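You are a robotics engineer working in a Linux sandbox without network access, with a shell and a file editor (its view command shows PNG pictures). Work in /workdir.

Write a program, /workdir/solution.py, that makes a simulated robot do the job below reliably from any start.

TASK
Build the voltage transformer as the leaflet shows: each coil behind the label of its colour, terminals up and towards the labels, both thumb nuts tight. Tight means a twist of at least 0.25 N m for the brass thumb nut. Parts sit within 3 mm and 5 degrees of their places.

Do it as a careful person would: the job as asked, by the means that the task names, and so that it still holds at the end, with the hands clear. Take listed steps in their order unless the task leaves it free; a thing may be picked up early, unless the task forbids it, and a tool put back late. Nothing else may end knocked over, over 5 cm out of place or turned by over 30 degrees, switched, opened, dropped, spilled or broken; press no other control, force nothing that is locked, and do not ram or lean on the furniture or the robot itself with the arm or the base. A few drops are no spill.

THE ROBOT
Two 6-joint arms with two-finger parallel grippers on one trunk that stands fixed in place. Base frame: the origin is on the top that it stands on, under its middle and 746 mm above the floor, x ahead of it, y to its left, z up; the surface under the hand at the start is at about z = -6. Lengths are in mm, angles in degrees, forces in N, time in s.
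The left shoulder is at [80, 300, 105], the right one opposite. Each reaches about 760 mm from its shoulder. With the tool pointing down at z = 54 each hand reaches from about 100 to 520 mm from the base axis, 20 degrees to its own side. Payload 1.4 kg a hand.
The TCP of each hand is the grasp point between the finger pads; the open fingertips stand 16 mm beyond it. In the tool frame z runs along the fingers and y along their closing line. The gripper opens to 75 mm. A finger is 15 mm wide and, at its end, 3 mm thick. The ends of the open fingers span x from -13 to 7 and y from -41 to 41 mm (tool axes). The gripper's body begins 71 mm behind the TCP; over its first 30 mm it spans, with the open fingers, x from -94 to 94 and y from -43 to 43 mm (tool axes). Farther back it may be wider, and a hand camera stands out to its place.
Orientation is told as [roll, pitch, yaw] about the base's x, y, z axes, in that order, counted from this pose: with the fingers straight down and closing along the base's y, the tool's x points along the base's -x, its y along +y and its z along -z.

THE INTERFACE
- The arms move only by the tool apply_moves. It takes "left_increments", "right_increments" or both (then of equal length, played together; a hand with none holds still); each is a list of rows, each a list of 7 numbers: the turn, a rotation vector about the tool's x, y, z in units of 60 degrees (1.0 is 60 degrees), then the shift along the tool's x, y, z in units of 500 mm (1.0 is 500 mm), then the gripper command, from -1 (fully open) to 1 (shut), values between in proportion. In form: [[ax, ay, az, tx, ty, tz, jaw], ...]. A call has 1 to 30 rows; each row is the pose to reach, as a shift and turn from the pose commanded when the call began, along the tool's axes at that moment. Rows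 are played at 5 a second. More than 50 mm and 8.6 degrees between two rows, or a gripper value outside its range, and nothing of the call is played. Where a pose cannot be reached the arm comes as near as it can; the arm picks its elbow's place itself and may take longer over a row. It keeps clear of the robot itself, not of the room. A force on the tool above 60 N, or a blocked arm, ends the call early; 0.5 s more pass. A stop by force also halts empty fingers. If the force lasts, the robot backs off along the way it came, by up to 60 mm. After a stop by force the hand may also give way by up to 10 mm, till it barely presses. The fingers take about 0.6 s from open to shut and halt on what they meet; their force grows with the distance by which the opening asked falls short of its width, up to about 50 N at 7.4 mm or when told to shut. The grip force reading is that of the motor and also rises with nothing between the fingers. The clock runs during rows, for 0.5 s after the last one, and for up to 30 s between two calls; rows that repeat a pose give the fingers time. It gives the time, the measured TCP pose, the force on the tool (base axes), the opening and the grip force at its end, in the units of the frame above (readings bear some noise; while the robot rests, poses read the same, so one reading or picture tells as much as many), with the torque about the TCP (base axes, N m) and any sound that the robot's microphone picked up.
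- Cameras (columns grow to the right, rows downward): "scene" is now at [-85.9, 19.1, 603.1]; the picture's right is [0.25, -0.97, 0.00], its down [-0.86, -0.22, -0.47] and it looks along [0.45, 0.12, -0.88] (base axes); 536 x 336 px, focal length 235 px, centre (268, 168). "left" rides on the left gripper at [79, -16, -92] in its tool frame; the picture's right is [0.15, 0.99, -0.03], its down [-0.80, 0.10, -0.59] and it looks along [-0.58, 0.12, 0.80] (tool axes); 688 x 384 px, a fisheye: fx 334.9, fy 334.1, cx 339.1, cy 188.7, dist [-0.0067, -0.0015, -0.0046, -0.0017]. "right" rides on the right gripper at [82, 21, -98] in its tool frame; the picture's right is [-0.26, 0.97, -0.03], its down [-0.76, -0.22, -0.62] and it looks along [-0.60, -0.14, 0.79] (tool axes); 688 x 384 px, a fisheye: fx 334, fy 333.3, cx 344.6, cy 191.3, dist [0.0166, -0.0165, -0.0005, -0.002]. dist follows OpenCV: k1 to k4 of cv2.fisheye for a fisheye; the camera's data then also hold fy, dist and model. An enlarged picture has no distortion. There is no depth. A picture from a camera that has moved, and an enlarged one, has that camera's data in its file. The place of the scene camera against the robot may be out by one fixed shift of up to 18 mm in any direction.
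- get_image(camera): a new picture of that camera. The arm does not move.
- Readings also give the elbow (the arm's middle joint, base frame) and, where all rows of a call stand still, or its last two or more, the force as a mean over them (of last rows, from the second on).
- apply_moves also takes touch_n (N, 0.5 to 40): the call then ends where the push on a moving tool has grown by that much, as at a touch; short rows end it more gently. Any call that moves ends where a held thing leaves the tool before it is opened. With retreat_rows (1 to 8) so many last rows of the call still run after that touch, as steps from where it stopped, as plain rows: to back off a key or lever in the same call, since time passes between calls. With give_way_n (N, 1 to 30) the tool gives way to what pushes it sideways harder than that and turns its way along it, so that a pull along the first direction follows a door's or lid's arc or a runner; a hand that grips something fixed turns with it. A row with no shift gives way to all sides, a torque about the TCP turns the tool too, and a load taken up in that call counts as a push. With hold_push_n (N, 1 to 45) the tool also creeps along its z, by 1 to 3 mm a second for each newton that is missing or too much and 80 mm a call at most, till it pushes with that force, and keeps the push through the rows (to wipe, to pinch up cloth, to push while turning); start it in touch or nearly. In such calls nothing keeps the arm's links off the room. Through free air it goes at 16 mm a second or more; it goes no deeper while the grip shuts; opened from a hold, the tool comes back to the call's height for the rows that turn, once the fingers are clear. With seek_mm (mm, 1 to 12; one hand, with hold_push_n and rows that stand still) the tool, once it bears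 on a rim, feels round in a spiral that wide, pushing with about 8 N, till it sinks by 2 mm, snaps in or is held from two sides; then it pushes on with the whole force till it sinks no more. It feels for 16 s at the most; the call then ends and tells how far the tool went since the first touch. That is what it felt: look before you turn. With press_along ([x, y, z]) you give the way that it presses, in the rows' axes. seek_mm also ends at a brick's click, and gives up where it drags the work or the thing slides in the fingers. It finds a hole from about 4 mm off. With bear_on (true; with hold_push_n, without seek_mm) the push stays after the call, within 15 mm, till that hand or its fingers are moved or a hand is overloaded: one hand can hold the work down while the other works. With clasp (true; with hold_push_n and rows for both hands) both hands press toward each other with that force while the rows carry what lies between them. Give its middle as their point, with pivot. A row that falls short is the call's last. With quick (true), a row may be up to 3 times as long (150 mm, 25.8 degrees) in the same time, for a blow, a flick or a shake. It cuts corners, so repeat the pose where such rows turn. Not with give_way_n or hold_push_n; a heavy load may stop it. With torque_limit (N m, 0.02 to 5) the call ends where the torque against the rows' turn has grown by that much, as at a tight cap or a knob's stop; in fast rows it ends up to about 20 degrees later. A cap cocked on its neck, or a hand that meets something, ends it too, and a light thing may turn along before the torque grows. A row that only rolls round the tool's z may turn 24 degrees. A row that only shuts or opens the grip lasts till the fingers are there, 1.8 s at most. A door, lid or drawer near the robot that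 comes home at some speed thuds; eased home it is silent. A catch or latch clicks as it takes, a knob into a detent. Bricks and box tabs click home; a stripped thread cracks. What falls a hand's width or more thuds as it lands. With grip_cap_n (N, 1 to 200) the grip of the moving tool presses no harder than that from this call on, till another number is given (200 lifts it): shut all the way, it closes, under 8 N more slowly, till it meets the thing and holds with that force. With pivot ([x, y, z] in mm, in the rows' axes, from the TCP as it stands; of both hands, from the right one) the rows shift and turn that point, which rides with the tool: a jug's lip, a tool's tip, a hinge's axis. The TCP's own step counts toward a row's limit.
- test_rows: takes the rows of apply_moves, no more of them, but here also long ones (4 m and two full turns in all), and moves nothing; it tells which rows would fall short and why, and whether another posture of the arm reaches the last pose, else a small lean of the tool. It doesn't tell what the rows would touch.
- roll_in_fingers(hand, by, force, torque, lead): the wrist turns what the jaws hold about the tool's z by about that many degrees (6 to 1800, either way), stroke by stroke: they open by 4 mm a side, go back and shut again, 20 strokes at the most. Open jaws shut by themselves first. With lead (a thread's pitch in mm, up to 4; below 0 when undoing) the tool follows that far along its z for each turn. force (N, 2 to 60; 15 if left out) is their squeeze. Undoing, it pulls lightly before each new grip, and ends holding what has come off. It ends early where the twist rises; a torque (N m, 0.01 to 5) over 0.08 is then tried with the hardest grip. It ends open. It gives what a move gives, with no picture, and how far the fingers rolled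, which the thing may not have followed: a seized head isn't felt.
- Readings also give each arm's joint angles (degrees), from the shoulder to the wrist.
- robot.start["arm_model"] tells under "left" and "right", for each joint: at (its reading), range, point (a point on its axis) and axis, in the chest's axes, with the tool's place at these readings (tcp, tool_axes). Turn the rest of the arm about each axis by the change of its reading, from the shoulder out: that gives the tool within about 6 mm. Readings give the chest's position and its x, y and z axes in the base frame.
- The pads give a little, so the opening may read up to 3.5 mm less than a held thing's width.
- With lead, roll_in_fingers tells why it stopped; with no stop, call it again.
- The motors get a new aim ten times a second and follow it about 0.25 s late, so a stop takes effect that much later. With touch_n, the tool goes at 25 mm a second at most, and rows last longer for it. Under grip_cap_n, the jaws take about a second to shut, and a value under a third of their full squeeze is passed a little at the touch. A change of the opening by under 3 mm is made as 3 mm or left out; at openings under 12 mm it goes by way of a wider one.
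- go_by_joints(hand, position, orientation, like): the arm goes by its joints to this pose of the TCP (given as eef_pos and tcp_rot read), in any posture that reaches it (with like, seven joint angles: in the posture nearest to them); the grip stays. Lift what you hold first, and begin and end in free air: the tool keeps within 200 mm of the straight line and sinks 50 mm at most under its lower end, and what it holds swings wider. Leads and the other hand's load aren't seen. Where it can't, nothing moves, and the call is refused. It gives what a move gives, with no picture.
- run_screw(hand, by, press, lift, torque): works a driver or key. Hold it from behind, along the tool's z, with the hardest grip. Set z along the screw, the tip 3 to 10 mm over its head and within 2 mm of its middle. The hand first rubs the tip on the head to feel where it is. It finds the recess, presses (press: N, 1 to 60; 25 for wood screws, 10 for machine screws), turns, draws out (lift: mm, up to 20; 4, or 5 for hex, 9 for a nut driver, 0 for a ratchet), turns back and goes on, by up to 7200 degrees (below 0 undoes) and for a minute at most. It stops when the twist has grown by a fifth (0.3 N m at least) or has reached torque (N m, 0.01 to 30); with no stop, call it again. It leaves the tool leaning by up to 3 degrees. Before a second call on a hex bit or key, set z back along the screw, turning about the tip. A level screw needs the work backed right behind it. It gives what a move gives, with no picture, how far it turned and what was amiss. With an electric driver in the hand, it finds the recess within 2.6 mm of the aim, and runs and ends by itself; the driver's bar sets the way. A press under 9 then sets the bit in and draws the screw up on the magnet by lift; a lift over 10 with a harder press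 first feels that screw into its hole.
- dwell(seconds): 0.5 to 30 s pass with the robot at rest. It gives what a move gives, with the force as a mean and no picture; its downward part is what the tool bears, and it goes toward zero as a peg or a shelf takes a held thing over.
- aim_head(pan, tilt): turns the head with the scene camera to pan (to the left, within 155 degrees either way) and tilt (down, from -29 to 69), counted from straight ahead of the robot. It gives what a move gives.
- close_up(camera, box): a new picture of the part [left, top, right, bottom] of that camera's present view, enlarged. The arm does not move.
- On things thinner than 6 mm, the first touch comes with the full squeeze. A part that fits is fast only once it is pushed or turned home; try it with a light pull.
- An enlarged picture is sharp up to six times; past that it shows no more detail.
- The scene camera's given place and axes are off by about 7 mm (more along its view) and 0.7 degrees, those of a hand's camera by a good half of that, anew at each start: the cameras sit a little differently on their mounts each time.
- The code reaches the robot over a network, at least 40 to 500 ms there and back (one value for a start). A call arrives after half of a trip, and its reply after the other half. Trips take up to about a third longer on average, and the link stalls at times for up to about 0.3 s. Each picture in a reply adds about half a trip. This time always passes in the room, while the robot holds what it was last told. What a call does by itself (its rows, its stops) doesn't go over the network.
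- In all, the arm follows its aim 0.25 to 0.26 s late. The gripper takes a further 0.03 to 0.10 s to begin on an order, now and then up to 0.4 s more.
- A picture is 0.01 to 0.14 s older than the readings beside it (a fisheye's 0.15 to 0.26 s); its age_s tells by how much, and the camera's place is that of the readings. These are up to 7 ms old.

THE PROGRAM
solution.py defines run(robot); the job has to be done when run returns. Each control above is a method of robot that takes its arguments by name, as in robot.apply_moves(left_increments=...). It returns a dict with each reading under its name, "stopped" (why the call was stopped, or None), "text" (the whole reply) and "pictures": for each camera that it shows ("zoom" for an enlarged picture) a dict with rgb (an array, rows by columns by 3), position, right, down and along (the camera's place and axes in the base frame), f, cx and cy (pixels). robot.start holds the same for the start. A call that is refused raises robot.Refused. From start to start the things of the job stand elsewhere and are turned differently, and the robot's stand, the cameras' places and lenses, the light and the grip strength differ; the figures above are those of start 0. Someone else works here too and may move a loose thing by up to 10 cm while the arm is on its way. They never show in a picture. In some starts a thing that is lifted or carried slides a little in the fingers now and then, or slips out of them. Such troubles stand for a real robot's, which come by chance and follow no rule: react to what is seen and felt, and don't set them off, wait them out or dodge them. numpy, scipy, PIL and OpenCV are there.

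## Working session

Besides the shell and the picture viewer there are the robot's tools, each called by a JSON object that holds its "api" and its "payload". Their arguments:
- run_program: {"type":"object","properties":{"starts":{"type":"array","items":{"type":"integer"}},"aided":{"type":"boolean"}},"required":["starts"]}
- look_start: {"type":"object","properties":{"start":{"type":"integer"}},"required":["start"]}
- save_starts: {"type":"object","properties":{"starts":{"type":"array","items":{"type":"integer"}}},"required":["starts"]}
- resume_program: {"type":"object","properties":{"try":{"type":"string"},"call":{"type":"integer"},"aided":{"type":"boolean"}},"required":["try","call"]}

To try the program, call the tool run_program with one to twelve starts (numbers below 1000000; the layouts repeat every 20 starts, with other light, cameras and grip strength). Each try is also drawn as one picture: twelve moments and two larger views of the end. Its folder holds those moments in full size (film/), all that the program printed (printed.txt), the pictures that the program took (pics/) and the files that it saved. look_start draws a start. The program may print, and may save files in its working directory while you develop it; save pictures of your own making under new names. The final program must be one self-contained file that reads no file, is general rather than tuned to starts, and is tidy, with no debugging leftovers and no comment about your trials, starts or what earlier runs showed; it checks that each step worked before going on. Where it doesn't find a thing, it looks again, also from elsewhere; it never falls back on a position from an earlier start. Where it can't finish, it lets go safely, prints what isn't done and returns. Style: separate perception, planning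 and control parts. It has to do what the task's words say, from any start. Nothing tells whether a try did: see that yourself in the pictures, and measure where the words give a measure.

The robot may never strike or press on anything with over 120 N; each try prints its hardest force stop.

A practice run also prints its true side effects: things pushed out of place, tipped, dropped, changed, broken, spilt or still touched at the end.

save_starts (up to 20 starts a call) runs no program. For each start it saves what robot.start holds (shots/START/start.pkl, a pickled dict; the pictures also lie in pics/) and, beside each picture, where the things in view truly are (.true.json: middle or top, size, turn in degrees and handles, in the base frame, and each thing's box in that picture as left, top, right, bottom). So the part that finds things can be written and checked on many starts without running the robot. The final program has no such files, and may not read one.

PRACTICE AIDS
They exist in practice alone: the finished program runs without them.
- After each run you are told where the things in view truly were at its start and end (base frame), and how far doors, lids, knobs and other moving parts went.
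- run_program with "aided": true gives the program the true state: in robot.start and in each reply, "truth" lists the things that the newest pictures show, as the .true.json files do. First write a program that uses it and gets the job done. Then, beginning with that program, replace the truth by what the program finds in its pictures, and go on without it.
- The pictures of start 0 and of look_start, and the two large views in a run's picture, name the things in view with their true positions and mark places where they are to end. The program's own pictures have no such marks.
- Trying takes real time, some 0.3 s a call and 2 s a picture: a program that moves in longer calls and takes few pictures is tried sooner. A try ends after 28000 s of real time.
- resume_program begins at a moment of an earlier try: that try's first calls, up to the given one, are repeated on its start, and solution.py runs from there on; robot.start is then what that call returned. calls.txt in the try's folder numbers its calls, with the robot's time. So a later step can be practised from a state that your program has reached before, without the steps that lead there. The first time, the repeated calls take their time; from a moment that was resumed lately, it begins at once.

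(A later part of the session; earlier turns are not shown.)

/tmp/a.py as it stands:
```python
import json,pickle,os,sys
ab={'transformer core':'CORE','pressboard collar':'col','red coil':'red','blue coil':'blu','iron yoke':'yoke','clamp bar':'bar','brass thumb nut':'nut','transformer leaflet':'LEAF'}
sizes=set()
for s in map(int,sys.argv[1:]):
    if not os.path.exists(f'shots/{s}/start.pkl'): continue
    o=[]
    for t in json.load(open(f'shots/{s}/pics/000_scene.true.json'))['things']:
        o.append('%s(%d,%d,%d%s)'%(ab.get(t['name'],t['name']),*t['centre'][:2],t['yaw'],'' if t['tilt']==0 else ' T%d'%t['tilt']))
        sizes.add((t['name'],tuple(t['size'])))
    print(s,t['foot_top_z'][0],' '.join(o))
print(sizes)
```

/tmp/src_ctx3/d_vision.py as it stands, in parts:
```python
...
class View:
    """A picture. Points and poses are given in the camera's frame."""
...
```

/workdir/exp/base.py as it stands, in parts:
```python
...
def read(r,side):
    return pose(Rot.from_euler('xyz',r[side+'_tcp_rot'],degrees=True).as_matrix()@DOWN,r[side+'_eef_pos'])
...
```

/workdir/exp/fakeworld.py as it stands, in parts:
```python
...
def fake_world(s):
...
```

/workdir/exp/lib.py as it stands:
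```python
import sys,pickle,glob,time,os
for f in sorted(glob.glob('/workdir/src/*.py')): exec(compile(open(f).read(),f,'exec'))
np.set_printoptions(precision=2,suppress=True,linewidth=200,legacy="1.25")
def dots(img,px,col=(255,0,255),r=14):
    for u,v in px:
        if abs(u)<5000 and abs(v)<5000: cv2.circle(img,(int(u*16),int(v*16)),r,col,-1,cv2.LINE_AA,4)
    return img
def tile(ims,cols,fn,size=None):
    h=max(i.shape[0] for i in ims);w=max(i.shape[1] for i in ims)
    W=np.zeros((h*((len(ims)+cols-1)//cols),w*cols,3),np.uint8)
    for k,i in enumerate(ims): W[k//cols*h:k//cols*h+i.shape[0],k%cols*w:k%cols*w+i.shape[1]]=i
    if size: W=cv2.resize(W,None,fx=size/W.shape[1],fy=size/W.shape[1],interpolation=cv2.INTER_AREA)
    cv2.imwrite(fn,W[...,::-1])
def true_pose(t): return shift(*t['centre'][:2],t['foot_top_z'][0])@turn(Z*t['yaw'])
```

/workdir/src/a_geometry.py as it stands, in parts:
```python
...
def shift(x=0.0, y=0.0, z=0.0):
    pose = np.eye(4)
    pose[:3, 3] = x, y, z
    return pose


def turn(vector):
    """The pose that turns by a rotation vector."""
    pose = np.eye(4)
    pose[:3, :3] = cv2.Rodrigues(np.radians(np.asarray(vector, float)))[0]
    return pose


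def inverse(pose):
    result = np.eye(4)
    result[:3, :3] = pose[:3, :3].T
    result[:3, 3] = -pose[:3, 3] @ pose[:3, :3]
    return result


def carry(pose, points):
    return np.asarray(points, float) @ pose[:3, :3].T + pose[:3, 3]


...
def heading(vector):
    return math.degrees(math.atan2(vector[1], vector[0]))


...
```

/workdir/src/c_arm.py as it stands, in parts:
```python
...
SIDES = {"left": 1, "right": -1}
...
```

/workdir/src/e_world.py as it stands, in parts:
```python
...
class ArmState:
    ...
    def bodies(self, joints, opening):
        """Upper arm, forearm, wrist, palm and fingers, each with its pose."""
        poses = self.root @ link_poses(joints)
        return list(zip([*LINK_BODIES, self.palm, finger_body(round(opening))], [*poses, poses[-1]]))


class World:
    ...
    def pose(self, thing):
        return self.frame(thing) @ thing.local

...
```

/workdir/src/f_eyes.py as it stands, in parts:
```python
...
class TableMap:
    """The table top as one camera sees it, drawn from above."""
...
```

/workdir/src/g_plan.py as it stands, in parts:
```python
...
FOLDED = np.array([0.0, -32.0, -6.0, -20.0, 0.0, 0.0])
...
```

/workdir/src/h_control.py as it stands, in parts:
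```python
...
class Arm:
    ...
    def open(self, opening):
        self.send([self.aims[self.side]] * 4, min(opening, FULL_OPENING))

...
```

```bash
cd /workdir && cat src/f_eyes.py
```

```text
# ======================================================================================
# Perception: finding and following things with the three cameras
# ======================================================================================

class TableMap:
    """The table top as one camera sees it, drawn from above."""

    CELL = 3.0

    def __init__(self, world, camera, views):
        self.world, self.views = world, views
        self.eye = world.camera(camera)
        xs, ys = np.meshgrid(np.arange(-300, 1000, self.CELL), np.arange(-900, 900, self.CELL))
        self.points = np.dstack([xs, ys, np.full(xs.shape, world.table_height)])
        self.pixels = [view.project(carry(inverse(self.eye), self.points)) for view in views]
        self.rgb = self.gather([view.smooth for view in views])
        self.green = has_colour(cv2.blur(self.rgb, (3, 3)), "green")
        solid = cv2.erode(self.green.astype(np.uint8), np.ones((7, 7), np.uint8))
        for outline in cv2.findContours(solid, cv2.RETR_EXTERNAL, cv2.CHAIN_APPROX_SIMPLE)[0]:
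            if cv2.contourArea(outline) * self.CELL ** 2 > 8000:
                corners = cv2.approxPolyDP(cv2.convexHull(outline), 2, True)[:, 0]
                world.widen_table(self.points[corners[:, 1], corners[:, 0], :2])
        self.on_table = world.overhang(self.points) < 10

    def gather(self, images):
        result = np.zeros(self.points.shape[:2] + images[0].shape[2:], images[0].dtype)
        for view, pixels, image in zip(self.views, self.pixels, images):
            inside = view.holds(pixels, -0.6)
            result[inside] = view.sample(image, pixels)[inside]
        return result

    def patches(self, kind, screens, keep=4):
        """The likeliest places of the kind, by patches of its colour and size amid the green."""
        free = (self.gather([1 - view.covered(screens) for view in self.views]) > 0) & self.on_table
        mask = (has_colour(self.rgb, kind.colour) & free).astype(np.uint8)
        size = kind.shape.body.high - kind.shape.body.low
        mask = cv2.morphologyEx(mask, cv2.MORPH_OPEN, np.ones((2, 2), np.uint8))
        grown = cv2.dilate(mask, np.ones((7, 7), np.uint8))
        count, labels, _, middles = cv2.connectedComponentsWithStats(grown)
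        area, rim, green = (np.bincount(labels[cells], minlength=count) for cells in
                            (mask > 0, free & (mask == 0), free & (mask == 0) & self.green))
        share = (area + 1e-3) * self.CELL ** 2 / (size[0] * size[1])
        merit = np.minimum(share, 1.5 / share) * (0.2 + green / (rim + 1))
        places = []
        for label in np.argsort(-merit)[:keep]:
            if merit[label] > 0.1:
                point = self.points[0, 0] + self.CELL * np.r_[middles[label], 0]
                sight = self.eye[:3, 3] - point
                places.append((point + sight * min(0.7 * size[2], 30) / sight[2])[:2])
        return places


def leaflet_places(world, view, eye, screens, keep=3):
    """The likeliest poses of the leaflet: a printed board that is lighter than all around it."""
    shade = np.log(view.smooth.min(axis=2) + 20)
    light = cv2.morphologyEx(shade, cv2.MORPH_CLOSE, np.ones((7, 7)))
    layers = np.dstack([light, cv2.blur(light - shade, (21, 21))])
    layers[view.covered(screens) > 0] = np.nan
    layers = np.pad(layers, ((1, 1), (1, 1), (0, 0)), constant_values=np.nan)
    edges = LEAFLET.shape.edges[::4]
    inward = np.cross(edges[:, 6:9], edges[:, 3:6])
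    spots = np.mgrid[0:1000:16, -800:800:16, 0:1].reshape(3, -1).T
    spots = spots[world.overhang(spots) < 60]
    found = []
    for yaw in range(0, 360, 4):
        pose = inverse(eye) @ world.on_table(0, 0, yaw)
        outer, inner, middle = (view.sample(layers, 1 + view.project(
            carry(pose, edges[:, :3] + depth * inward) + (spots @ eye[:3, :3])[:, None]).clip(-1, view.size))
            for depth in (-18, 18, 80))
        merit = (np.nansum(np.clip((inner - outer)[..., 0] - 0.1, -0.3, 0.4), axis=1)
                 + np.nansum(np.clip(10 * middle[..., 1] - 0.4, -0.3, 0.1), axis=1))
        found.append((merit.max(), world.on_table(*spots[merit.argmax(), :2], yaw)))
    return [pose for _, pose in sorted(found, key=lambda item: -item[0])[:keep]]


class Eyes:
    """Takes pictures and brings the world's knowledge up to date with them."""

    SURE = 0.75  # the share of a shape's edges that leaves no doubt
    PLAY_IN_HAND = (1.0, 3.0, 1.0, 2.0, 0.7, 2.0)  # spreads of a twist in the tool's frame
    PLAY_ON_CORE = (1.5, 1.5, 2.0, 0.8, 0.8, 3.0)  # and in the core's

    def __init__(self, robot, world):
        self.robot, self.world, self.head = robot, world, None
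        self.lenses = {name: View(picture) for name, picture in robot.start["pictures"].items()}

    def aim_head(self, pan, tilt):
        if (pan, tilt) != self.head:
            self.head = pan, tilt
            self.robot.aim_head(pan=float(pan), tilt=float(tilt))
            self.world.take(self.robot.dwell(seconds=0.5))
            self.picture("scene")

    def picture(self, camera, box=None):
        if box is None:
            view = View(self.robot.get_image(camera=camera)["pictures"][camera])
        else:
            box = [int(edge) for edge in box]
            view = View(self.robot.close_up(camera=camera, box=box)["pictures"]["zoom"])
        if camera == "scene":
            self.world.told_head = view.told_pose
        return view

    def close_up(self, camera, points, margin):
        """An enlarged view of points given in the camera's frame, or None if they are out of it."""
        lens = self.lenses[camera]
        points = points[lens.holds(lens.project(points)) & (unit(points)[:, 2] > 0.65)]
        if len(points) < 12:
            return None
        pixels = lens.project(points[:, None] + margin * np.array([X, Y, -X, -Y])).reshape(-1, 2)
        low, high = pixels.min(axis=0), pixels.max(axis=0)
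        half = np.maximum(high - low, lens.size / 6) / 2
        corners = np.clip((low + high) / 2 + [-half, half], 0, lens.size)
        return self.picture(camera, corners.ravel())

    def screens(self, camera, but=None):
        """What may hide a thing from the camera."""
        world = self.world
        screens = [(body, pose, 4.0) for body, pose in world.fixtures() if body is not HEAD]
        for side, arm in world.arms.items():
            bodies = arm.bodies(arm.joints, arm.opening)
            screens += ([(*bodies[0], 5.0), (*bodies[-1], 1.5)] if side == camera
                        else [(body, pose, 5.0) for body, pose in bodies])
        screens += [(thing.shape.body, world.pose(thing), 6.0 if thing.kind is LEAFLET else 1.0)
                    for thing in world.things if thing.place and thing is not but]
        back = inverse(world.camera(camera))
        return [(body, back @ pose, margin) for body, pose, margin in screens]

    def match(self, tracker, expected, covariance, turns=(np.zeros(3),)):
        """The best fit near the expected pose; turns are rotation vectors to try about it."""
        spread = np.sqrt(np.diag(covariance))
        fits = [tracker.refine(expected, expected, covariance)] if spread[3:].max() < 5 else []
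        if not fits or fits[0].support < self.SURE:
            sight = unit(expected[:3, 3])
            depth = math.sqrt(sight @ expected[:3, :3] @ covariance[3:, 3:] @ expected[:3, :3].T @ sight)
            middle = shift(*tracker.shape.edges[:, :3].mean(axis=0))
            starts = [shift(*(k * depth * sight)) @ expected @ middle @ turn(vector) @ inverse(middle)
                      for k in ((-1.5, 0, 1.5) if depth > 0.015 * norm(expected[:3, 3]) else (0,))
                      for vector in turns]
            fits += [tracker.refine(pose, expected, covariance, (3, 2, 2, 1.4, 1, 0.6, 0.3, 0.15, 0, 0))
                     for pose in tracker.search(starts, 4 + 3 * spread[3:].max())]
        return max(fits, key=lambda fit: fit.support, default=Fit(expected, np.zeros((6, 6)), 0.0, 0))

    @staticmethod
    def enough(thing, camera):
        """The share of its edges that has to be found of a thing that is where it is expected."""
        return 0.7 if camera in SIDES and thing.kind is not CORE else 0.52

    def believe(self, predict, fit, roughness=1.0):
        floor = roughness * np.repeat([0.15, 0.1 + norm(fit.pose[:3, 3]) / 800], 3)
        noise = 2 * np.linalg.inv(fit.information + 1e-4 * np.eye(6)) + np.diag(floor ** 2)
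        return self.world.belief.correct(predict, fit.pose, noise)

    def seen_by(self, camera, thing):
        return lambda: inverse(self.world.camera(camera)) @ self.world.pose(thing)

    def measure_mount(self, side):
        """Learns how the hand's camera sits, from its view of the open fingers."""
        arm, shape = self.world.arms[side], fingertip_shape()

        def predict():
            return inverse(arm.mount)

        view = self.close_up(side, carry(predict(), shape.edges[:, :3]), 12)
        fit = self.match(Tracker(view, shape), predict(), self.world.belief.doubt(predict))
        return fit.support > 0.65 and self.believe(predict, fit)

    def in_sight(self, thing, camera):
        """The thing's edge points that the camera should see, in its frame."""
        pose = self.seen_by(camera, thing)()
        edges = carry(pose, thing.shape.seen_from(inverse(pose)[:3, 3])[0])
        tracker = Tracker(self.lenses[camera], thing.shape, self.screens(camera, thing))
        return edges[tracker.unhidden(edges) & (unit(edges)[:, 2] > 0.65)]

    def follow(self, thing, camera, view=None):
        """Measures a thing that stands on the table. None: hidden; False: not where it was."""
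        edges = self.in_sight(thing, camera)
        if len(edges) < 40:
            return None
        predict = self.seen_by(camera, thing)
        covariance = self.world.belief.doubt(predict) + np.diag([0.3, 0.3, 0.3, 1, 1, 1])
        spread = np.sqrt(np.diag(covariance))
        view = view or self.close_up(camera, edges, 6 + 3 * spread[3:].max())
        tracker = Tracker(view, thing.shape, self.screens(camera, thing))
        yaws = spread[2] * np.array([-1.5, 0, 1.5] if spread[2] > 1.2 else [0])
        fit = self.match(tracker, predict(), covariance, np.outer(yaws, Z))
        trace("follow", thing, camera, view, fit, tracker.screens, predict())
        if fit.count < 35:
            return None
        if fit.support < self.enough(thing, camera) or not self.believe(predict, fit):
            return False
        if thing.kind is CORE:
            red, blue = (tracker.coloured(fit.pose, LABEL_SPOTS, [colour]) for colour in ("red", "blue"))
            self.world.red_side += np.sign(np.array(LABEL_SPOTS)[:, 0]) @ (red - blue)
        return True

    def inspect(self, part, camera, view=None, play=1.0):
        """Measures a part in a hand or on the core. None: hidden; False: not there."""
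        edges = self.in_sight(part, camera)
        if len(edges) < 25:
            return None
        spread = play * np.array(self.PLAY_ON_CORE if part.place == "core" else self.PLAY_IN_HAND)
        axes = np.kron(np.eye(2), part.local[:3, :3].T)
        loosest = spread[:3].argmax()
        turns = np.outer(spread[loosest] * np.arange(-4, 5), axes[:3, loosest])
        tracker = Tracker(view or self.close_up(camera, edges, 12), part.shape, self.screens(camera, part))
        expected = self.seen_by(camera, part)()
        fit = self.match(tracker, expected, axes @ np.diag(spread ** 2) @ axes.T, turns)
        trace("inspect", part, camera, tracker.view, fit, tracker.screens, expected)
        if fit.support < self.enough(part, camera) or fit.count < 20:
            return False
        self.world.put(part, part.place, self.world.camera(camera) @ fit.pose)
        return True

    def compare(self, part, camera):
        """Measures the core and a part on it or over it in one picture."""
        core = self.world.core
        view = self.close_up(camera, np.vstack([self.in_sight(thing, camera) for thing in (part, core)]), 8)
        if view is None:
            return None
        self.follow(core, camera, view)
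        return self.inspect(part, camera, view)

    def right_way_round(self, tracker, kind, pose, up):
        """Of the poses with the same outline, the one that the marks bear out, or None."""
        ways = [pose @ turn(yaw * Z) for yaw in np.arange(0, 360, 360 / kind.lookalikes)]
        if up @ pose[:3, 2] < 0.7:
            ways += [way @ shift(z=COIL_HEIGHT) @ turn(180 * X) for way in ways]
        votes = [tracker.coloured(way, kind.marks, kind.mark_colours).mean() for way in ways]
        trace("votes", votes)
        return ways[np.argmax(votes)] if max(votes) >= sorted(votes)[-2] + 0.5 else None

    def identify(self, thing, camera, guesses, reach, flat=True):
        """Looks closely for a thing at about the guessed poses."""
        world, kind, eye = self.world, thing.kind, self.world.camera(camera)
        guesses = [inverse(eye) @ pose for pose in guesses]
        view = self.close_up(camera, np.vstack([carry(pose, thing.shape.body.points[::7]) for pose in guesses]), reach)
        if view is None:
            return False
        tracker = Tracker(view, thing.shape, self.screens(camera, thing))
        covariance = np.diag([1, 1, 10, 30, 30, 15] if flat else [10, 10, 10, 30, 30, 30]) ** 2.0
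        widths = max(1.0, thing.shape.step / 3) * np.array([3, 3, 2, 2, 1.4, 1, 0.6, 0.3, 0.15, 0, 0])
        fits = []
        for pose in tracker.search(guesses, reach, 4 if flat else 14):
            pose[:3, 3] *= 1 + (world.table_height - thing.shape.bottom(eye @ pose)) / (eye[2, :3] @ pose[:3, 3])
            fits.append(tracker.refine(pose, pose, covariance, widths))
        fit = max(fits, key=lambda fit: (fit.support - 0.5) * fit.count, default=None)
        if fit is None:
            return False
        trace("identify", thing, camera, view, fit, tracker.screens, fit.pose)
        whole = len(thing.shape.seen_from(inverse(fit.pose)[:3, 3])[0])
        if (fit.support < kind.clarity or fit.support * fit.count < (0.2 if kind is LEAFLET else 0.4) * whole
                or tracker.colour_share(fit.pose, kind.colour) < 0.25):
            return False
        if kind.marks:
            pose = self.right_way_round(tracker, kind, fit.pose, eye[2, :3])
            if pose is None:
                return False
            fit = tracker.refine(pose, pose, covariance)
        pose = eye @ fit.pose
        if not flat:
            off = to_twist(inverse(pose) @ thing.shape.levelled(pose, world.table_height))
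            flat = norm(off[:3]) < 4 and norm(off[3:]) < 2 + norm(fit.pose[:3, 3]) / 60
            trace("lies", kind.name, flat, off, pose[2, :3])
        world.lay(thing, pose, 30.0, flat)
        if not self.believe(self.seen_by(camera, thing), fit, 12 if kind is LEAFLET else 1):
            world.lose(thing)
        return thing.place is not None

    def identify_at(self, thing, camera, place, fallen):
        """Looks closely for a thing at a place on the table: upright, or lying anyhow if fallen."""
        kind, radius = thing.kind, thing.shape.body.radius
        poses = [turn(yaw * Z) for yaw in np.arange(0, 360 / kind.lookalikes, 360 / radius)]
        if fallen:
            poses += [turn(yaw * Z) @ rest for rest in kind.rests[1:3] for yaw in np.arange(0, 360, 360 / radius)]
            poses += [turn(15 * axis) @ pose for pose in poses for axis in (X, Y, -X, -Y)]
        guesses = [self.world.on_table(*place, 0) @ shift(z=-thing.shape.bottom(pose)) @ pose for pose in poses]
        return self.identify(thing, camera, guesses, 10 + 0.4 * radius, not fallen)

    def search(self, camera, fallen=False):
        """Looks for all lost things in the camera's present view."""
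        world = self.world
        whole = self.picture(camera)
        half = whole.size // 2
        views = [whole] if camera in SIDES else [self.picture(camera, [*(half * at), *(half * at + half)])
                                                 for at in itertools.product((0, 1), repeat=2)]
        table = TableMap(world, camera, views)
        for thing in world.lost():
            screens = self.screens(camera)
            if thing.kind is LEAFLET:
                self.identify(thing, camera, leaflet_places(world, whole, table.eye, screens), 25)
            elif thing.kind is not YOKE or world.core.place:
                for place in table.patches(thing.kind, screens):
                    if self.identify_at(thing, camera, place, fallen and thing is not world.core):
                        break

    def blind_spots(self, thing, count=6):
        """Where a hand's camera should look for a lost thing: where it was, then where the head can't see."""
        world = self.world
        known = [world.pose(other)[:3, 3] for other in world.lying()] or [300 * X]
        start = np.mean(known, axis=0) if thing.last_seen is None else thing.last_seen[:3, 3]
        start = np.r_[start[:2], world.table_height + 15]
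        spots = np.mgrid[-100:820:30, -660:661:30, 0:1].reshape(3, -1).T + start * Z
        tracker = Tracker(self.lenses["scene"], None, self.screens("scene"))
        spots = spots[~tracker.unhidden(carry(inverse(world.camera("scene")), spots))]
        spots = np.vstack([start, spots[free_radius(world, thing, spots[:, :2]) > 8]])
        return spread_out(spots, -norm(spots - start, axis=1), 130, count)
```

```bash
cd /workdir && cat src/d_vision.py; cat exp/trace.py; cat mk.sh; cat exp/log.sh; cat /tmp/rect.py
```

```text
# ======================================================================================
# Perception: fitting a shape to the edges in a picture
# ======================================================================================

# Each colour as ranges of log(red / green) and log(blue / green).
COLOURS = {
    "green": ((-3.0, -0.2), (-3.0, -0.08)),
    "red": ((0.62, 4.0), (-0.7, 0.5)),
    "blue": ((-3.0, -0.2), (0.28, 3.0)),
    "buff": ((-0.12, 0.3), (-0.48, -0.08)),
    "brass": ((-0.14, 0.55), (-3.0, -0.42)),
    "brown": ((0.16, 0.7), (-0.75, -0.06)),
    "grey": ((-0.24, 0.16), (-0.14, 0.22)),
    "paper": ((-0.24, 0.2), (-0.3, 0.2)),
}


def has_colour(rgb, *names):
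    red, green, blue = np.moveaxis(np.log(rgb + 8), -1, 0)
    return np.any([(reds[0] < red - green) & (red - green < reds[1])
                   & (blues[0] < blue - green) & (blue - green < blues[1])
                   for reds, blues in map(COLOURS.get, names)], axis=0)


def camera_pose(picture):
    left, _, right = np.linalg.svd(
        np.column_stack([picture["right"], picture["down"], picture["along"]]))
    pose = shift(*picture["position"])
    pose[:3, :3] = left @ right
    return pose


class View:
    """A picture. Points and poses are given in the camera's frame."""

    def __init__(self, picture):
        self.rgb = np.asarray(picture["rgb"], np.float32)
        self.focal = picture["f"]
        self.fisheye = picture["dist"] if picture.get("model") == "fisheye" else None
        self.centre = np.array([picture["cx"], picture["cy"]]) - 0.5
        self.size = np.array(self.rgb.shape[1::-1])
        self.told_pose = camera_pose(picture)
        self.smooth = cv2.GaussianBlur(self.rgb, (0, 0), 0.7)

    def project(self, points):
        if self.fisheye is None:
            return self.focal * points[..., :2] / np.maximum(points[..., 2:], 1.0) + self.centre
        angle = np.arctan2(norm(points[..., :2], axis=-1, keepdims=True), points[..., 2:]).clip(0, 1.4)
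        angle *= np.polyval([*self.fisheye[::-1], 1], angle ** 2)
        return self.focal * angle * unit(points[..., :2]) + self.centre

    def holds(self, pixels, border=2):
        return ((pixels >= border) & (pixels <= self.size - 1 - border)).all(axis=-1)

    @staticmethod
    def sample(image, pixels):
        return cv2.remap(image, pixels.astype(np.float32), None, cv2.INTER_LINEAR,
                         borderMode=cv2.BORDER_REPLICATE)

    def covered(self, screens):
        """The pixels behind the screens, each of which is (body, pose, margin)."""
        mask = np.zeros(self.rgb.shape[:2], np.uint8)
        for body, pose, margin in screens:
            for solid in body.solids:
                points = carry(pose, solid.corners)[:, None] + margin * np.array([X, Y, -X, -Y])
                points = points[points[..., 2] > 10]
                if len(points):
                    cv2.fillConvexPoly(mask, cv2.convexHull(self.project(points).astype(np.int32)), 1)
        return mask

    def edge_field(self, scale):
        """In the shrunk picture: each edge's doubled angle as a vector of length up to one."""
        small = cv2.resize(self.rgb, None, fx=scale, fy=scale, interpolation=cv2.INTER_AREA)
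        small = 100 * np.log(cv2.GaussianBlur(small, (0, 0), 0.8) + 60)
        dx, dy = (cv2.Sobel(small, cv2.CV_32F, *order, scale=0.125) for order in ((1, 0), (0, 1)))
        xx, yy, xy = (dx * dx).sum(axis=2), (dy * dy).sum(axis=2), (dx * dy).sum(axis=2)
        return np.dstack([xx - yy, 2 * xy]) / (xx + yy + 9.0)[..., None]

    def edges_across(self, pixels, normals, reach):
        """Along each normal: the offsets of the colour steps there, and their strengths."""
        offsets = np.arange(-reach - 2, reach + 3)
        spots = pixels[:, None] + offsets[None, :, None] * normals[:, None]
        along = (normals[:, ::-1] * (1, -1))[:, None]
        profile = np.mean([self.sample(self.smooth, spots + k * along) for k in (-3, -1.5, 0, 1.5, 3)],
                          axis=0)
        slope = norm(profile[:, 2:] - profile[:, :-2], axis=2) / 2
        before, here, after = slope[:, :-2], slope[:, 1:-1], slope[:, 2:]
        floor = np.clip(3.5 * np.percentile(slope, 15), 1.2, 3.5)
        peak = (here > before) & (here >= after) & (here > floor)
        peak &= here > 0.3 * cv2.dilate(here, np.ones((1, 7), np.uint8))
        fine = 0.5 * (before - after) / np.minimum(before - 2 * here + after, -1e-6)
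        return offsets[2:-2] + np.where(peak, fine, 0.0), np.where(peak, here, 0.0)


@dataclass
class Fit:
    pose: np.ndarray  # of the thing, in the camera's frame
    information: np.ndarray  # inverse covariance of a twist of that pose, by the picture alone
    support: float  # share of the expected edge points that were found
    count: int  # number of edge points expected


class Tracker:
    """Fits one shape to one view without distortion, in which screens may hide it."""

    def __init__(self, view, shape, screens=()):
        self.view, self.shape, self.screens = view, shape, screens

    def unhidden(self, points):
        free = (points[:, 2] > 20) & self.view.holds(self.view.project(points), 4)
        rays = unit(points)
        for body, pose, margin in self.screens:
            near = free & (norm(np.cross(rays, carry(pose, body.middle)), axis=1)
                           < body.radius + 2 * margin)
            if near.any():
                back = inverse(pose)
                local = carry(back, points[near])
                free[near] = ~np.any([solid.hides(local, back[:3, 3], margin)
                                      for solid in body.solids], axis=0)
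        return free

    def expect(self, pose):
        """The pixels of the edge points in sight, their normals, their spread in pixels and how
        they move along their normals with a twist of the pose."""
        local, directions, blurs = self.shape.seen_from(inverse(pose)[:3, 3])
        keep = self.unhidden(carry(pose, local))
        local, directions, blurs = local[keep], directions[keep] @ pose[:3, :3].T, blurs[keep]
        points = carry(pose, local)
        pixels = self.view.project(points)
        tangents = self.view.project(points + directions) - pixels
        zoom = self.view.focal / points[:, 2]
        normals = unit(tangents)[:, ::-1] * (1, -1)
        pull = np.c_[normals, -(normals * points[:, :2]).sum(axis=1) / points[:, 2]]
        pull = zoom[:, None] * pull @ pose[:3, :3]
        slopes = np.c_[np.radians(np.cross(local, pull)), pull]
        spread = np.hypot(0.4, zoom * np.hypot(0.06, blurs))
        keep = norm(tangents, axis=1) > 0.25 * zoom
        return pixels[keep], normals[keep], spread[keep], slopes[keep]

    def search(self, poses, reach, keep=3):
        """Slides each pose across the picture by up to reach mm; gives the best matches."""
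        middle = self.shape.edges[:, :3].mean(axis=0)
        zoom = self.view.focal / carry(poses[0], middle)[2]
        scale = min(1.0, 1 / (0.45 * self.shape.step * zoom))
        span = math.ceil(reach * zoom * scale)
        edge_field = np.pad(self.view.edge_field(scale), ((span + 1,) * 2, (span + 1,) * 2, (0, 0)))
        found = []
        for pose in poses:
            pixels, normals, _, _ = self.expect(pose)
            if len(pixels) < 12:
                continue
            cells = np.round((pixels + 0.5) * scale - 0.5).astype(int) + 1
            low, high = cells.min(axis=0), cells.max(axis=0) + 1
            pattern = np.zeros((*(high - low)[::-1], 2), np.float32)
            doubled = np.c_[normals[:, 0] ** 2 - normals[:, 1] ** 2, 2 * normals.prod(axis=1)]
            np.add.at(pattern, tuple((cells - low).T[::-1]), doubled)
            window = edge_field[low[1]:high[1] + 2 * span, low[0]:high[0] + 2 * span]
            _, score, _, spot = cv2.minMaxLoc(cv2.matchTemplate(window, pattern, cv2.TM_CCORR))
            slide = (np.array(spot) - span) / scale * carry(pose, middle)[2] / self.view.focal
            found.append((score / (len(pixels) + 10), shift(*slide) @ pose))
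        return [pose for _, pose in sorted(found, key=lambda item: -item[0])[:keep]]

    def refine(self, pose, expected, covariance, widths=(2.0, 1.4, 1.0, 0.6, 0.3, 0.15, 0, 0)):
        """Draws the pose onto the nearest edges, from widths (mm) away, held by what is expected."""
        prior = np.linalg.inv(covariance)
        fit = Fit(pose, np.zeros((6, 6)), 0.0, 0)
        for width in widths:
            pixels, normals, spread, slopes = self.expect(pose)
            if len(pixels) < 12:
                return Fit(pose, np.zeros((6, 6)), 0.0, len(pixels))
            spread = np.hypot(spread, width * self.view.focal / norm(pose[:3, 3]))
            offsets, strengths = self.view.edges_across(
                pixels, normals, int(3 + 2.5 * np.percentile(spread, 80)))
            worth = strengths / (strengths + 6.0)
            away = to_twist(inverse(expected) @ pose)
            change, rows = np.zeros(6), np.arange(len(pixels))
            for _ in range(4):
                misses = (offsets - (slopes @ change)[:, None]) / spread[:, None]
                merit = worth / (1 + misses ** 2 / 4) ** 2
                best = merit.argmax(axis=1)
                weighted = slopes.T * merit[rows, best] / spread ** 2 / 4
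                information = weighted @ slopes
                change = np.linalg.solve(information + prior,
                                         weighted @ offsets[rows, best] - prior @ away)
            pose = pose @ from_twist(change)
            hits = (strengths[rows, best] > 0) & (np.abs(misses[rows, best]) < 2.2)
            fit = Fit(pose, information, hits.mean(), len(pixels))
        return fit

    def colour_share(self, pose, colour):
        """How much of the shape's unhidden area has this colour."""
        points = carry(pose, self.shape.seen_from(inverse(pose)[:3, 3])[0])
        middle = carry(pose, self.shape.edges[:, :3].mean(axis=0))
        points = np.linspace(points, middle * points[:, 2:] / middle[2], 7)[1:4].reshape(-1, 3)
        pixels = self.view.project(points[self.unhidden(points)])
        if not len(pixels):
            return 0.0
        return has_colour(self.view.sample(self.view.smooth, pixels[None]), colour).mean()

    def coloured(self, pose, spots, colours):
        """For each spot of the shape: 1 if it has one of the colours, -1 if not, 0 if hidden."""
        spots = np.array(spots)
        points, eye = carry(pose, spots), inverse(pose)[:3, 3]
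        lifted = spots + 1.5 * Z
        seen = self.unhidden(points) & ~np.any([solid.hides(lifted, eye, 0)
                                                for solid in self.shape.solids], axis=0)
        rgb = self.view.sample(self.view.smooth, self.view.project(points)[None])[0]
        return seen * np.where(has_colour(rgb, *colours), 1, -1)


# ---- development only ----
import pickle, time, os
np.set_printoptions(precision=2,suppress=True,linewidth=200,legacy="1.25")
_N=[0];_T0=time.time();_DIR=['.']
def trace(tag,*a):
    if tag in('follow','inspect','identify'):
        thing,camera,view,fit,screens,expected=a
        _N[0]+=1
        tr=Tracker(view,thing.shape,screens)
        print(f'  [{_N[0]}] {tag} {thing.kind.name} {camera} sup {fit.support:.2f} n {fit.count} col {tr.colour_share(fit.pose,thing.kind.colour):.2f} d',to_twist(inverse(expected)@fit.pose))
        im=view.rgb.astype(np.uint8)[...,::-1].copy()
        for u,v in tr.expect(fit.pose)[0]: cv2.circle(im,(int(u*16),int(v*16)),18,(255,0,255),-1,cv2.LINE_AA,4)
        cv2.putText(im,f'{_N[0]} {tag} {thing.kind.name} {fit.support:.2f}',(4,40),0,.7,(0,255,255),2)
        cv2.imwrite(f'{_DIR[0]}/v{_N[0]:03d}.jpg',im,[1,80])
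    elif tag=='miss': print('      miss',a[0],'chi %.0f'%a[1])
    elif tag=='votes': print('      votes',np.array(a[0]))
    else: print(f'{time.time()-_T0:.0f}s',tag,*a)

import io, base64, zlib
class _Counted:
    def __init__(s,r): s._r=r; s.start=r.start; s.Refused=r.Refused
    def __getattr__(s,n):
        f=getattr(s._r,n)
        def g(**k):
            _CALLS[0]+=1
            r=f(**k)
            if n=='apply_moves':
                odd=[l for l in r['text'].split('\n') if not l.startswith(('time_s','left_','right_','chest','head','pictures','truth','truly','left joints allow','right joints allow','hardest press','stops so far'))]
                if odd: print('NOTE',_CALLS[0],' | '.join(odd)[:400])
            return r
        return g
_CALLS=[0]
def _names():
    d={k:v for k,v in globals().items() if isinstance(v,(type,Kind,Body)) and getattr(v,'__module__','')==Kind.__module__}
    d.update({k+'.shape':v.shape for k,v in list(d.items()) if isinstance(v,Kind)})
    return d
def checkpoint(f,name,*extra):
    ids={id(v):k for k,v in _names().items()}; ids[id(f.robot)]='robot'
    class P(pickle.Pickler):
        def persistent_id(s,o):
            if isinstance(o,np.ndarray) and o.ndim==3 and o.size>100000: return 'big'
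            return ids.get(id(o))
    b=io.BytesIO();P(b,0+1).dump((f,*extra))
    open(f'cp_{_CALLS[0]:03d}_{name}.bin','wb').write(base64.b64encode(zlib.compress(b.getvalue())))
def restore(robot,blob):
    d=_names();d['robot']=robot;d['big']=None
    class U(pickle.Unpickler):
        def persistent_load(s,k): return d[k]
    return U(io.BytesIO(zlib.decompress(base64.b64decode(blob)))).load()
def quiet(): print(' '*2600+'.')
_run=run
def run(robot):
    try: _run(_Counted(robot))
    except Exception:
        import traceback; traceback.print_exc(file=__import__('sys').stdout); quiet(); print('EXCEPTION')
    else: quiet()
#!/bin/bash
cd /workdir; cat src/*.py exp/trace.py "$@" > solution.py; python3 -m py_compile solution.py
grep -E "$2" /workdir/runs/$1/printed.txt | sed "s/  */ /g; s/\[ /[/g; s/array//g" | cut -c1-${3:-150} | head -${4:-40}
exec(open('/workdir/exp/fakeworld.py').read())
import glob
np.set_printoptions(precision=0,suppress=True,linewidth=200)
for s in list(range(17))+[18,19]:
    w=fake_world(s)
    P=pickle.load(open(glob.glob(f'/workdir/runs/02[67]_start{s}/pano.bin')[0],'rb'))
    for p in P:
        v=View(p);w.told_head=v.told_pose;TableMap(w,'scene',[v])
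    (cx,cy),(a,b),ang=cv2.minAreaRect(w.table_outline.astype(np.float32))
    L=w.pose(w.leaflet);h=heading(L[:3,0]);ang+=90*round((h-ang)/90)
    T=shift(cx,cy)@turn(ang*Z)
    loc=carry(inverse(T),np.c_[w.table_outline,0*w.table_outline[:,0]]);hi=loc.max(0)[:2]
    def g(side,j): return hi-np.vstack([carry(inverse(T)@p,b.points) for b,p in w.arms[side].bodies(np.array(j),75)]).max(0)[:2]
    print(s,'size',2*hi,'dyaw %.1f'%(h-ang),'leaf',hi-(inverse(T)@L)[:2,3],'start',[g(sd,w.arms[sd].joints) for sd in SIDES],'fold',[g(sd,FOLDED) for sd in SIDES], g('left',[-34.35,-48.59,24.16,-35.48,11.22,12.23]) if s==16 else '')
```

```bash
cd /workdir && cat exp/fakeworld.py exp/offline_route.py exp/ed.py exp/res.sh exp/t13.py; ls exp; ls runs | tail -50
```

```text
exec(open('/workdir/exp/lib.py').read());exec(open('/workdir/exp/trace.py').read())
import json
def fake_world(s):
    w=World(pickle.load(open(f'/workdir/shots/{s}/start.pkl','rb')))
    st=pickle.load(open(f'/workdir/shots/{s}/start.pkl','rb'))
    TableMap(w,'scene',[View(st['pictures']['scene'])])
    T=json.load(open(f'/workdir/shots/{s}/pics/000_scene.true.json'))['things']
    w.belief.reset('table',[1.],T[0]['foot_top_z'][0])
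    for t in T:
        th=next(x for x in w.things if x.kind.name in t['name'] and not x.place);w.lay(th,true_pose(t),1.)
    w.things=[t for t in w.things if t.place]
    return w
exec(open('/workdir/exp/fakeworld.py').read())
def trace(tag,name,cost,n,r): o.append('%s %.1f'%(name[:3]+name[-2:],cost)+''.join(' %s%d'%(a[0][0].upper(),a[2]) for a in r[::2])+(' drop%d'%r[-1][4] if r[-1][4] else ''))
for s in sys.argv[1:]:
    w=fake_world(s);o=[];t=time.time()
    for side in SIDES:
        if plan_path(w,side,FOLDED,75) is None: o.append('NOFOLD'+side)
        w.arms[side].motors=FOLDED
    while distance_from_arms(w.pose(w.core))>CORE_REACH:
        d=plan_drag(w,w.core,[]);o.append('HAUL %s %s %s'%(d[0],w.arms[d[0]].joints_for(d[1]).round().astype(int),d[2].round()));w.lay(w.core,shift(*d[2])@w.pose(w.core),1.)
    for step in STEPS:
      for kind,x,z in sorted(step,key=lambda i:-min(norm(carry(w.pose(w.core),(i[1],0,0))-arm_root(sd)) for sd in SIDES)):
        p=next((p for p in w.things if p.kind is kind),None)
        if p is None: continue
        seat=shift(x,0,z)
        for k in range(3):
            r=Router(w,p,seat,[]).route()
            if r: break
            d=plan_drag(w,p,[])
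            if d is None: o.append('NONE '+kind.name);break
            o.append('DRAG %s %s'%(d[0],w.arms[d[0]].joints_for(d[1]).round().astype(int)));w.lay(p,shift(*d[2])@w.pose(p),1.)
        w.put(p,'core',w.pose(w.core)@seat)
        if kind is NUT:
            k=plan_stroke(w,p,seat,[]);o.append('NOSTROKE' if k is None else 'st %s%d %d'%(k[0][0],angle_between(k[1][:3,0],Z)-89.5,2*k[2]))
        w.fasten(p,seat)
    print(s,'%.0fs'%(time.time()-t),'|'.join(o),flush=True)
def sub(name,old,new,count=1):
    import glob
    p=glob.glob(f'/workdir/src/{name}*.py')[0];s=open(p).read()
    assert s.count(old)>=1 and (count==0 or s.count(old)==count),(name,s.count(old),old[:80])
    open(p,'w').write(s.replace(old,new))
def between(name,start,end,new):
    import glob
    p=glob.glob(f'/workdir/src/{name}*.py')[0];s=open(p).read()
    assert s.count(start)==1,(name,s.count(start),start)
    a=s.index(start);b=len(s) if end is None else s.index(end,a+len(start))
    open(p,'w').write(s[:a]+new+s[b:])
#!/bin/bash
# res.sh checkpoint-file experiment.py
cd /workdir; echo "_BLOB='$(cat $1)'" > /tmp/blob.py; ./mk.sh /tmp/blob.py $2
exec(open('/workdir/exp/lib.py').read());exec(open('/workdir/exp/trace.py').read())
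f,kind,seat=restore(None,open(sys.argv[1]).read());w=f.world
for s,a in w.arms.items(): print(s,a.joints,a.tool[:3,3],f.arms[s].aims[s],f.arms[s].wanted,Clearance(w,s).gaps(a.joints,a.opening,80,True))
print([(t.kind.name,w.pose(t)[:3,3].round()) for t in w.things if t.place])
base.py
cal.py
dims.py
dims2.py
e1.py
e2.py
e3.py
e4.py
e5.py
e6.py
e7.py
ed.py
fakeworld.py
findpic.py
lash.py
lib.py
log.sh
offline_leaflet.py
offline_route.py
offline_search.py
res.sh
seatdiag.py
selfgap.py
sheet.py
stats.py
t1.py
t10.py
t11.py
t12.py
t13.py
t2.py
t3.py
t4.py
t5.py
t6.py
t7.py
t8.py
t9.py
trace.py
015_start1
016_start1
017_start1
018_start1
019_start12
020_start0
020_start1
020_start31
020_start4
020_start6
020_start7
021_start1
022_start1
023_start1
024_start1
024_start12
024_start13
024_start14
024_start15
024_start16
024_start18
024_start2
024_start3
024_start5
024_start8
024_start9
025_start16
026_start0
026_start1
026_start2
026_start3
026_start4
026_start5
026_start6
026_start7
026_start8
026_start9
027_start10
027_start11
027_start12
027_start13
027_start14
027_start15
027_start16
027_start18
027_start19
028_start16
029_start16
030_start16
031_start16
```

```bash
cd /workdir && OMP_NUM_THREADS=1 python3 /tmp/rect.py; python3 /tmp/a.py 0 1 2 3 4 5 6 7 8 9 10 11 12 13 14 15 16 18 19
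```

```text
0 size [1313.  792.] dyaw -2.3 leaf [692. 139.] start [array([625., 382.]), array([189., -39.])] fold [array([454., 530.]), array([59., 79.])] 
1 size [1303.  790.] dyaw -1.8 leaf [583. 110.] start [array([935., 177.]), array([341., 215.])] fold [array([953., 378.]), array([354., 418.])] 
2 size [1278.  760.] dyaw 2.6 leaf [615. 121.] start [array([848., -34.]), array([421., 624.])] fold [array([1046.,   74.]), array([589., 463.])] 
3 size [1316.  794.] dyaw -1.4 leaf [638. 146.] start [array([856., -20.]), array([449., 348.])] fold [array([987.,   8.]), array([621., 484.])] 
4 size [1288.  787.] dyaw -0.3 leaf [645. 107.] start [array([765., 260.]), array([173., 161.])] fold [array([719., 464.]), array([127., 363.])] 
5 size [1306.  790.] dyaw 3.0 leaf [635. 117.] start [array([787., -57.]), array([475., 355.])] fold [array([1003.,    1.]), array([650., 487.])] 
6 size [1297.  802.] dyaw 0.3 leaf [719. 113.] start [array([849., 227.]), array([254., 224.])] fold [array([851., 430.]), array([251., 427.])] 
7 size [1294.  786.] dyaw -4.3 leaf [664. 136.] start [array([767., 185.]), array([173., 218.])] fold [array([783., 387.]), array([184., 421.])] 
8 size [1300.  795.] dyaw -0.8 leaf [671. 121.] start [array([967., -11.]), array([468., 651.])] fold [array([1059.,   81.]), array([626., 496.])] 
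9 size [1295.  777.] dyaw 1.9 leaf [692. 108.] start [array([908., -38.]), array([449., 351.])] fold [array([1008.,   44.]), array([614., 498.])] 
10 size [1302.  788.] dyaw 0.2 leaf [626. 105.] start [array([942.,   6.]), array([506., 411.])] fold [array([1032.,  100.]), array([592., 508.])] 
11 size [1275.  768.] dyaw -0.1 leaf [620.  87.] start [array([855., 213.]), array([262., 174.])] fold [array([843., 416.]), array([245., 376.])] 
12 size [1264.  774.] dyaw -0.4 leaf [640.  76.] start [array([213., 689.]), array([323.,  99.])] fold [array([ -5., 639.]), array([105.,  50.])] 
13 size [1319.  795.] dyaw 3.5 leaf [607. 156.] start [array([666., 362.]), array([149., 110.])] fold [array([537., 544.]), array([ 37., 213.])] 
14 size [1297.  778.] dyaw 0.2 leaf [655. 100.] start [array([594., 349.]), array([144.,  52.])] fold [array([437., 512.]), array([ -1., 101.])] 
15 size [1326.  798.] dyaw 0.4 leaf [672. 144.] start [array([363., 500.]), array([184., -48.])] fold [array([149., 562.]), array([-12., -15.])] 
16 size [1313.  791.] dyaw 0.4 leaf [632. 105.] start [array([509., 116.]), array([639., 702.])] fold [array([710.,  60.]), array([841., 645.])] [753. -66.]
18 size [1301.  781.] dyaw -0.9 leaf [741. 125.] start [array([685., 359.]), array([103., 185.])] fold [array([658., 472.]), array([ 64., 387.])] 
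19 size [1313.  782.] dyaw 0.1 leaf [599.  93.] start [array([658., 272.]), array([ 67., 169.])] fold [array([611., 476.]), array([ 20., 370.])] 
0 -6.0 CORE(281,62,142) col(575,327,-91) red(143,-97,-111) col(87,101,-153) blu(454,105,-15) yoke(441,237,-80) bar(-2,163,-172) nut(330,165,63) nut(55,-106,36) LEAF(482,-98,-141)
1 -8.0 CORE(180,-166,85) col(283,148,-67) red(430,58,-110) col(382,-49,175) blu(424,-181,110) yoke(91,-67,97) bar(540,-415,-34) nut(413,225,-115) nut(290,-372,41) LEAF(590,-112,-88)
2 0.0 CORE(405,-216,10) col(209,-292,-168) red(521,-313,-56) col(587,-426,-135) blu(318,-88,148) yoke(148,-149,63) bar(389,-514,-141) nut(87,14,77) nut(688,-352,-53) LEAF(576,-68,-47)
3 0.0 CORE(296,-214,-49) col(154,54,117) red(534,-231,8) col(253,-337,-157) blu(240,-24,-17) yoke(436,-131,-9) bar(427,-397,129) nut(75,-87,-101) nut(585,-396,55) LEAF(526,-7,-39)
4 -4.0 CORE(206,213,74) col(393,-173,-73) red(390,243,165) col(267,-115,31) blu(454,-29,-98) yoke(364,94,44) bar(141,-186,-57) nut(330,486,75) nut(422,85,132) LEAF(618,54,-100)
5 -6.0 CORE(426,-184,-33) col(111,-134,-74) red(571,-283,175) col(256,-331,-64) blu(308,-5,-19) yoke(226,70,60) bar(505,-400,19) nut(119,72,178) nut(776,-347,61) LEAF(562,8,-33)
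6 -5.0 CORE(215,43,2) col(170,185,156) red(320,159,-118) col(391,38,-158) blu(329,-185,-91) yoke(418,290,67) bar(223,-265,122) nut(222,271,139) nut(292,-375,-21) LEAF(607,103,-90)
7 -4.0 CORE(150,91,85) col(342,169,-12) red(299,268,174) col(287,-270,-47) blu(349,60,-75) yoke(320,360,-4) bar(337,-90,-82) nut(277,441,110) nut(300,-203,-67) LEAF(553,135,-91)
8 -3.0 CORE(368,-202,144) col(243,70,51) red(496,-371,-22) col(419,-579,51) blu(202,-103,-61) yoke(350,-2,97) bar(672,-408,-166) nut(93,16,-124) nut(570,-539,90) LEAF(573,-10,-47)
9 -4.0 CORE(385,-202,-39) col(454,-112,91) red(174,-83,8) col(282,-447,-103) blu(491,-319,-11) yoke(227,-278,12) bar(686,-213,-134) nut(247,51,-40) nut(579,-155,8) LEAF(530,54,-39)
10 -4.0 CORE(284,-348,-57) col(197,86,91) red(539,-296,131) col(478,-235,145) blu(398,-169,99) yoke(191,-114,-58) bar(487,-469,27) nut(261,23,-82) nut(695,-355,-1) LEAF(605,-6,-47)
11 -10.0 CORE(204,51,87) col(454,409,-152) red(336,148,51) col(153,-134,-65) blu(371,-184,-138) yoke(465,133,60) bar(229,-395,147) nut(303,284,-5) nut(371,-254,-30) LEAF(602,-15,-94)
12 -4.0 CORE(627,12,-18) col(632,-183,112) red(273,-37,-179) col(147,-161,133) blu(458,-228,140) yoke(655,-331,148) bar(344,-150,72) nut(760,-167,-92) nut(91,32,-90) LEAF(368,-410,169)
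13 -3.0 CORE(341,34,-149) col(276,171,-164) red(406,237,-120) col(133,83,-58) blu(258,-107,19) yoke(655,255,45) bar(96,-100,-50) nut(536,439,-54) nut(208,-148,55) LEAF(519,-98,-120)
14 -5.0 CORE(381,43,-154) col(564,173,26) red(175,51,-112) col(245,-69,-20) blu(454,296,-5) yoke(201,271,-61) bar(86,-163,-35) nut(608,405,13) nut(94,-54,-68) LEAF(536,-83,-133)
15 -9.0 CORE(419,75,26) col(726,298,19) red(593,84,-138) col(268,207,123) blu(269,-24,-128) yoke(365,289,-101) bar(149,0,-6) nut(715,135,-163) nut(193,-55,-16) LEAF(504,-132,-164)
16 -10.0 CORE(398,171,-77) col(253,10,4) red(604,186,-30) col(368,3,111) blu(189,165,-116) yoke(-6,158,-30) bar(448,-28,-127) nut(37,75,6) nut(778,289,28) LEAF(356,406,13)
18 -10.0 CORE(296,215,-177) col(199,354,-34) red(291,47,-91) col(379,-14,156) blu(455,204,-106) yoke(365,488,-83) bar(199,-173,-4) nut(490,376,-38) nut(291,-125,163) LEAF(637,232,-99)
19 -10.0 CORE(210,196,-139) col(461,414,-165) red(433,105,180) col(303,28,148) blu(520,240,-152) yoke(354,433,-47) bar(461,-3,6) nut(224,-134,-25) LEAF(652,106,-100)
{('pressboard collar', (54.0, 54.0, 9.0)), ('iron yoke', (98.0, 28.0, 26.0)), ('brass thumb nut', (26.0, 26.0, 13.0)), ('blue coil', (56.0, 56.0, 62.0)), ('transformer core', (190.0, 110.0, 150.0)), ('red coil', (56.0, 56.0, 62.0)), ('clamp bar', (112.0, 26.0, 9.0)), ('transformer leaflet', (420.0, 193.0, 265.0))}
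```

```bash
cd /workdir && cat > /tmp/rect2.py <<'E'
exec(open('/workdir/exp/fakeworld.py').read())
import glob
np.set_printoptions(precision=0,suppress=True,linewidth=200)
for s in list(range(17))+[18,19]:
    w=fake_world(s)
    P=pickle.load(open(glob.glob(f'/workdir/runs/02[67]_start{s}/pano.bin')[0],'rb'))
    for p in P:
        v=View(p);w.told_head=v.told_pose;TableMap(w,'scene',[v])
    (cx,cy),(a,b),ang=cv2.minAreaRect(w.table_outline.astype(np.float32))
    L=w.pose(w.leaflet);h=heading(L[:3,0]);ang+=90*round((h-ang)/90)
    T=shift(cx,cy)@turn(ang*Z)
    loc=carry(inverse(T),np.c_[w.table_outline,0*w.table_outline[:,0]]);hi=loc.max(0)[:2]
    def g(side,j):
        p=np.vstack([carry(inverse(T)@p,b.points) for b,p in w.arms[side].bodies(np.array(j),75)])[:,:2]
        return np.r_[hi-p.max(0),hi+p.min(0)]
    th=np.array([(inverse(T)@w.pose(t))[:2,3] for t in w.things[1:]])
    print(s,'fold',np.min([g(sd,FOLDED) for sd in SIDES],0),'things',np.r_[hi-th.max(0),hi+th.min(0)], 'head %.0f'%(-ang))
E
OMP_NUM_THREADS=1 python3 /tmp/rect2.py
```

```text
0 fold [ 59.  79. 476. -92.] things [366. 310. 271. 138.] head 139
1 fold [354. 378. 220. -72.] things [284. 180. 372. 185.] head 86
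2 fold [ 589.   74. -118.  -89.] things [326. 220. 283. 207.] head 50
3 fold [621.   8. -68. -27.] things [354. 299. 346. 220.] head 38
4 fold [ 127.  363.  398. -123.] things [328. 254. 266. 248.] head 100
5 fold [650.   1. -99. -26.] things [253. 264. 275. 219.] head 36
6 fold [251. 427. 321. -68.] things [239. 303. 393. 251.] head 90
7 fold [184. 387. 383. -77.] things [275. 344. 309. 245.] head 87
8 fold [ 626.   81. -123.  -75.] things [292. 276. 278. 169.] head 46
9 fold [614.  44. -96. -73.] things [399. 207. 392. 128.] head 41
10 fold [592. 100. -90. -96.] things [309. 277. 331. 215.] head 47
11 fold [245. 376. 301. -92.] things [216. 234. 242. 241.] head 94
12 fold [ -5.  50. 713. -44.] things [286. 206. 284. 236.] head -169
13 fold [  37.  213.  465. -159.] things [372. 237. 255. 218.] head 123
14 fold [  -1.  101.  499. -110.] things [289. 255. 237. 192.] head 133
15 fold [-12. -15. 732.  24.] things [365. 302. 324. 211.] head 164
16 fold [710.  60.  26. -46.] things [246. 268. 274. 242.] head -13
18 fold [  64.  387.  483. -137.] things [278. 291. 345. 205.] head 98
19 fold [  20.  370.  528. -140.] things [288. 246. 444. 238.] head 100
```

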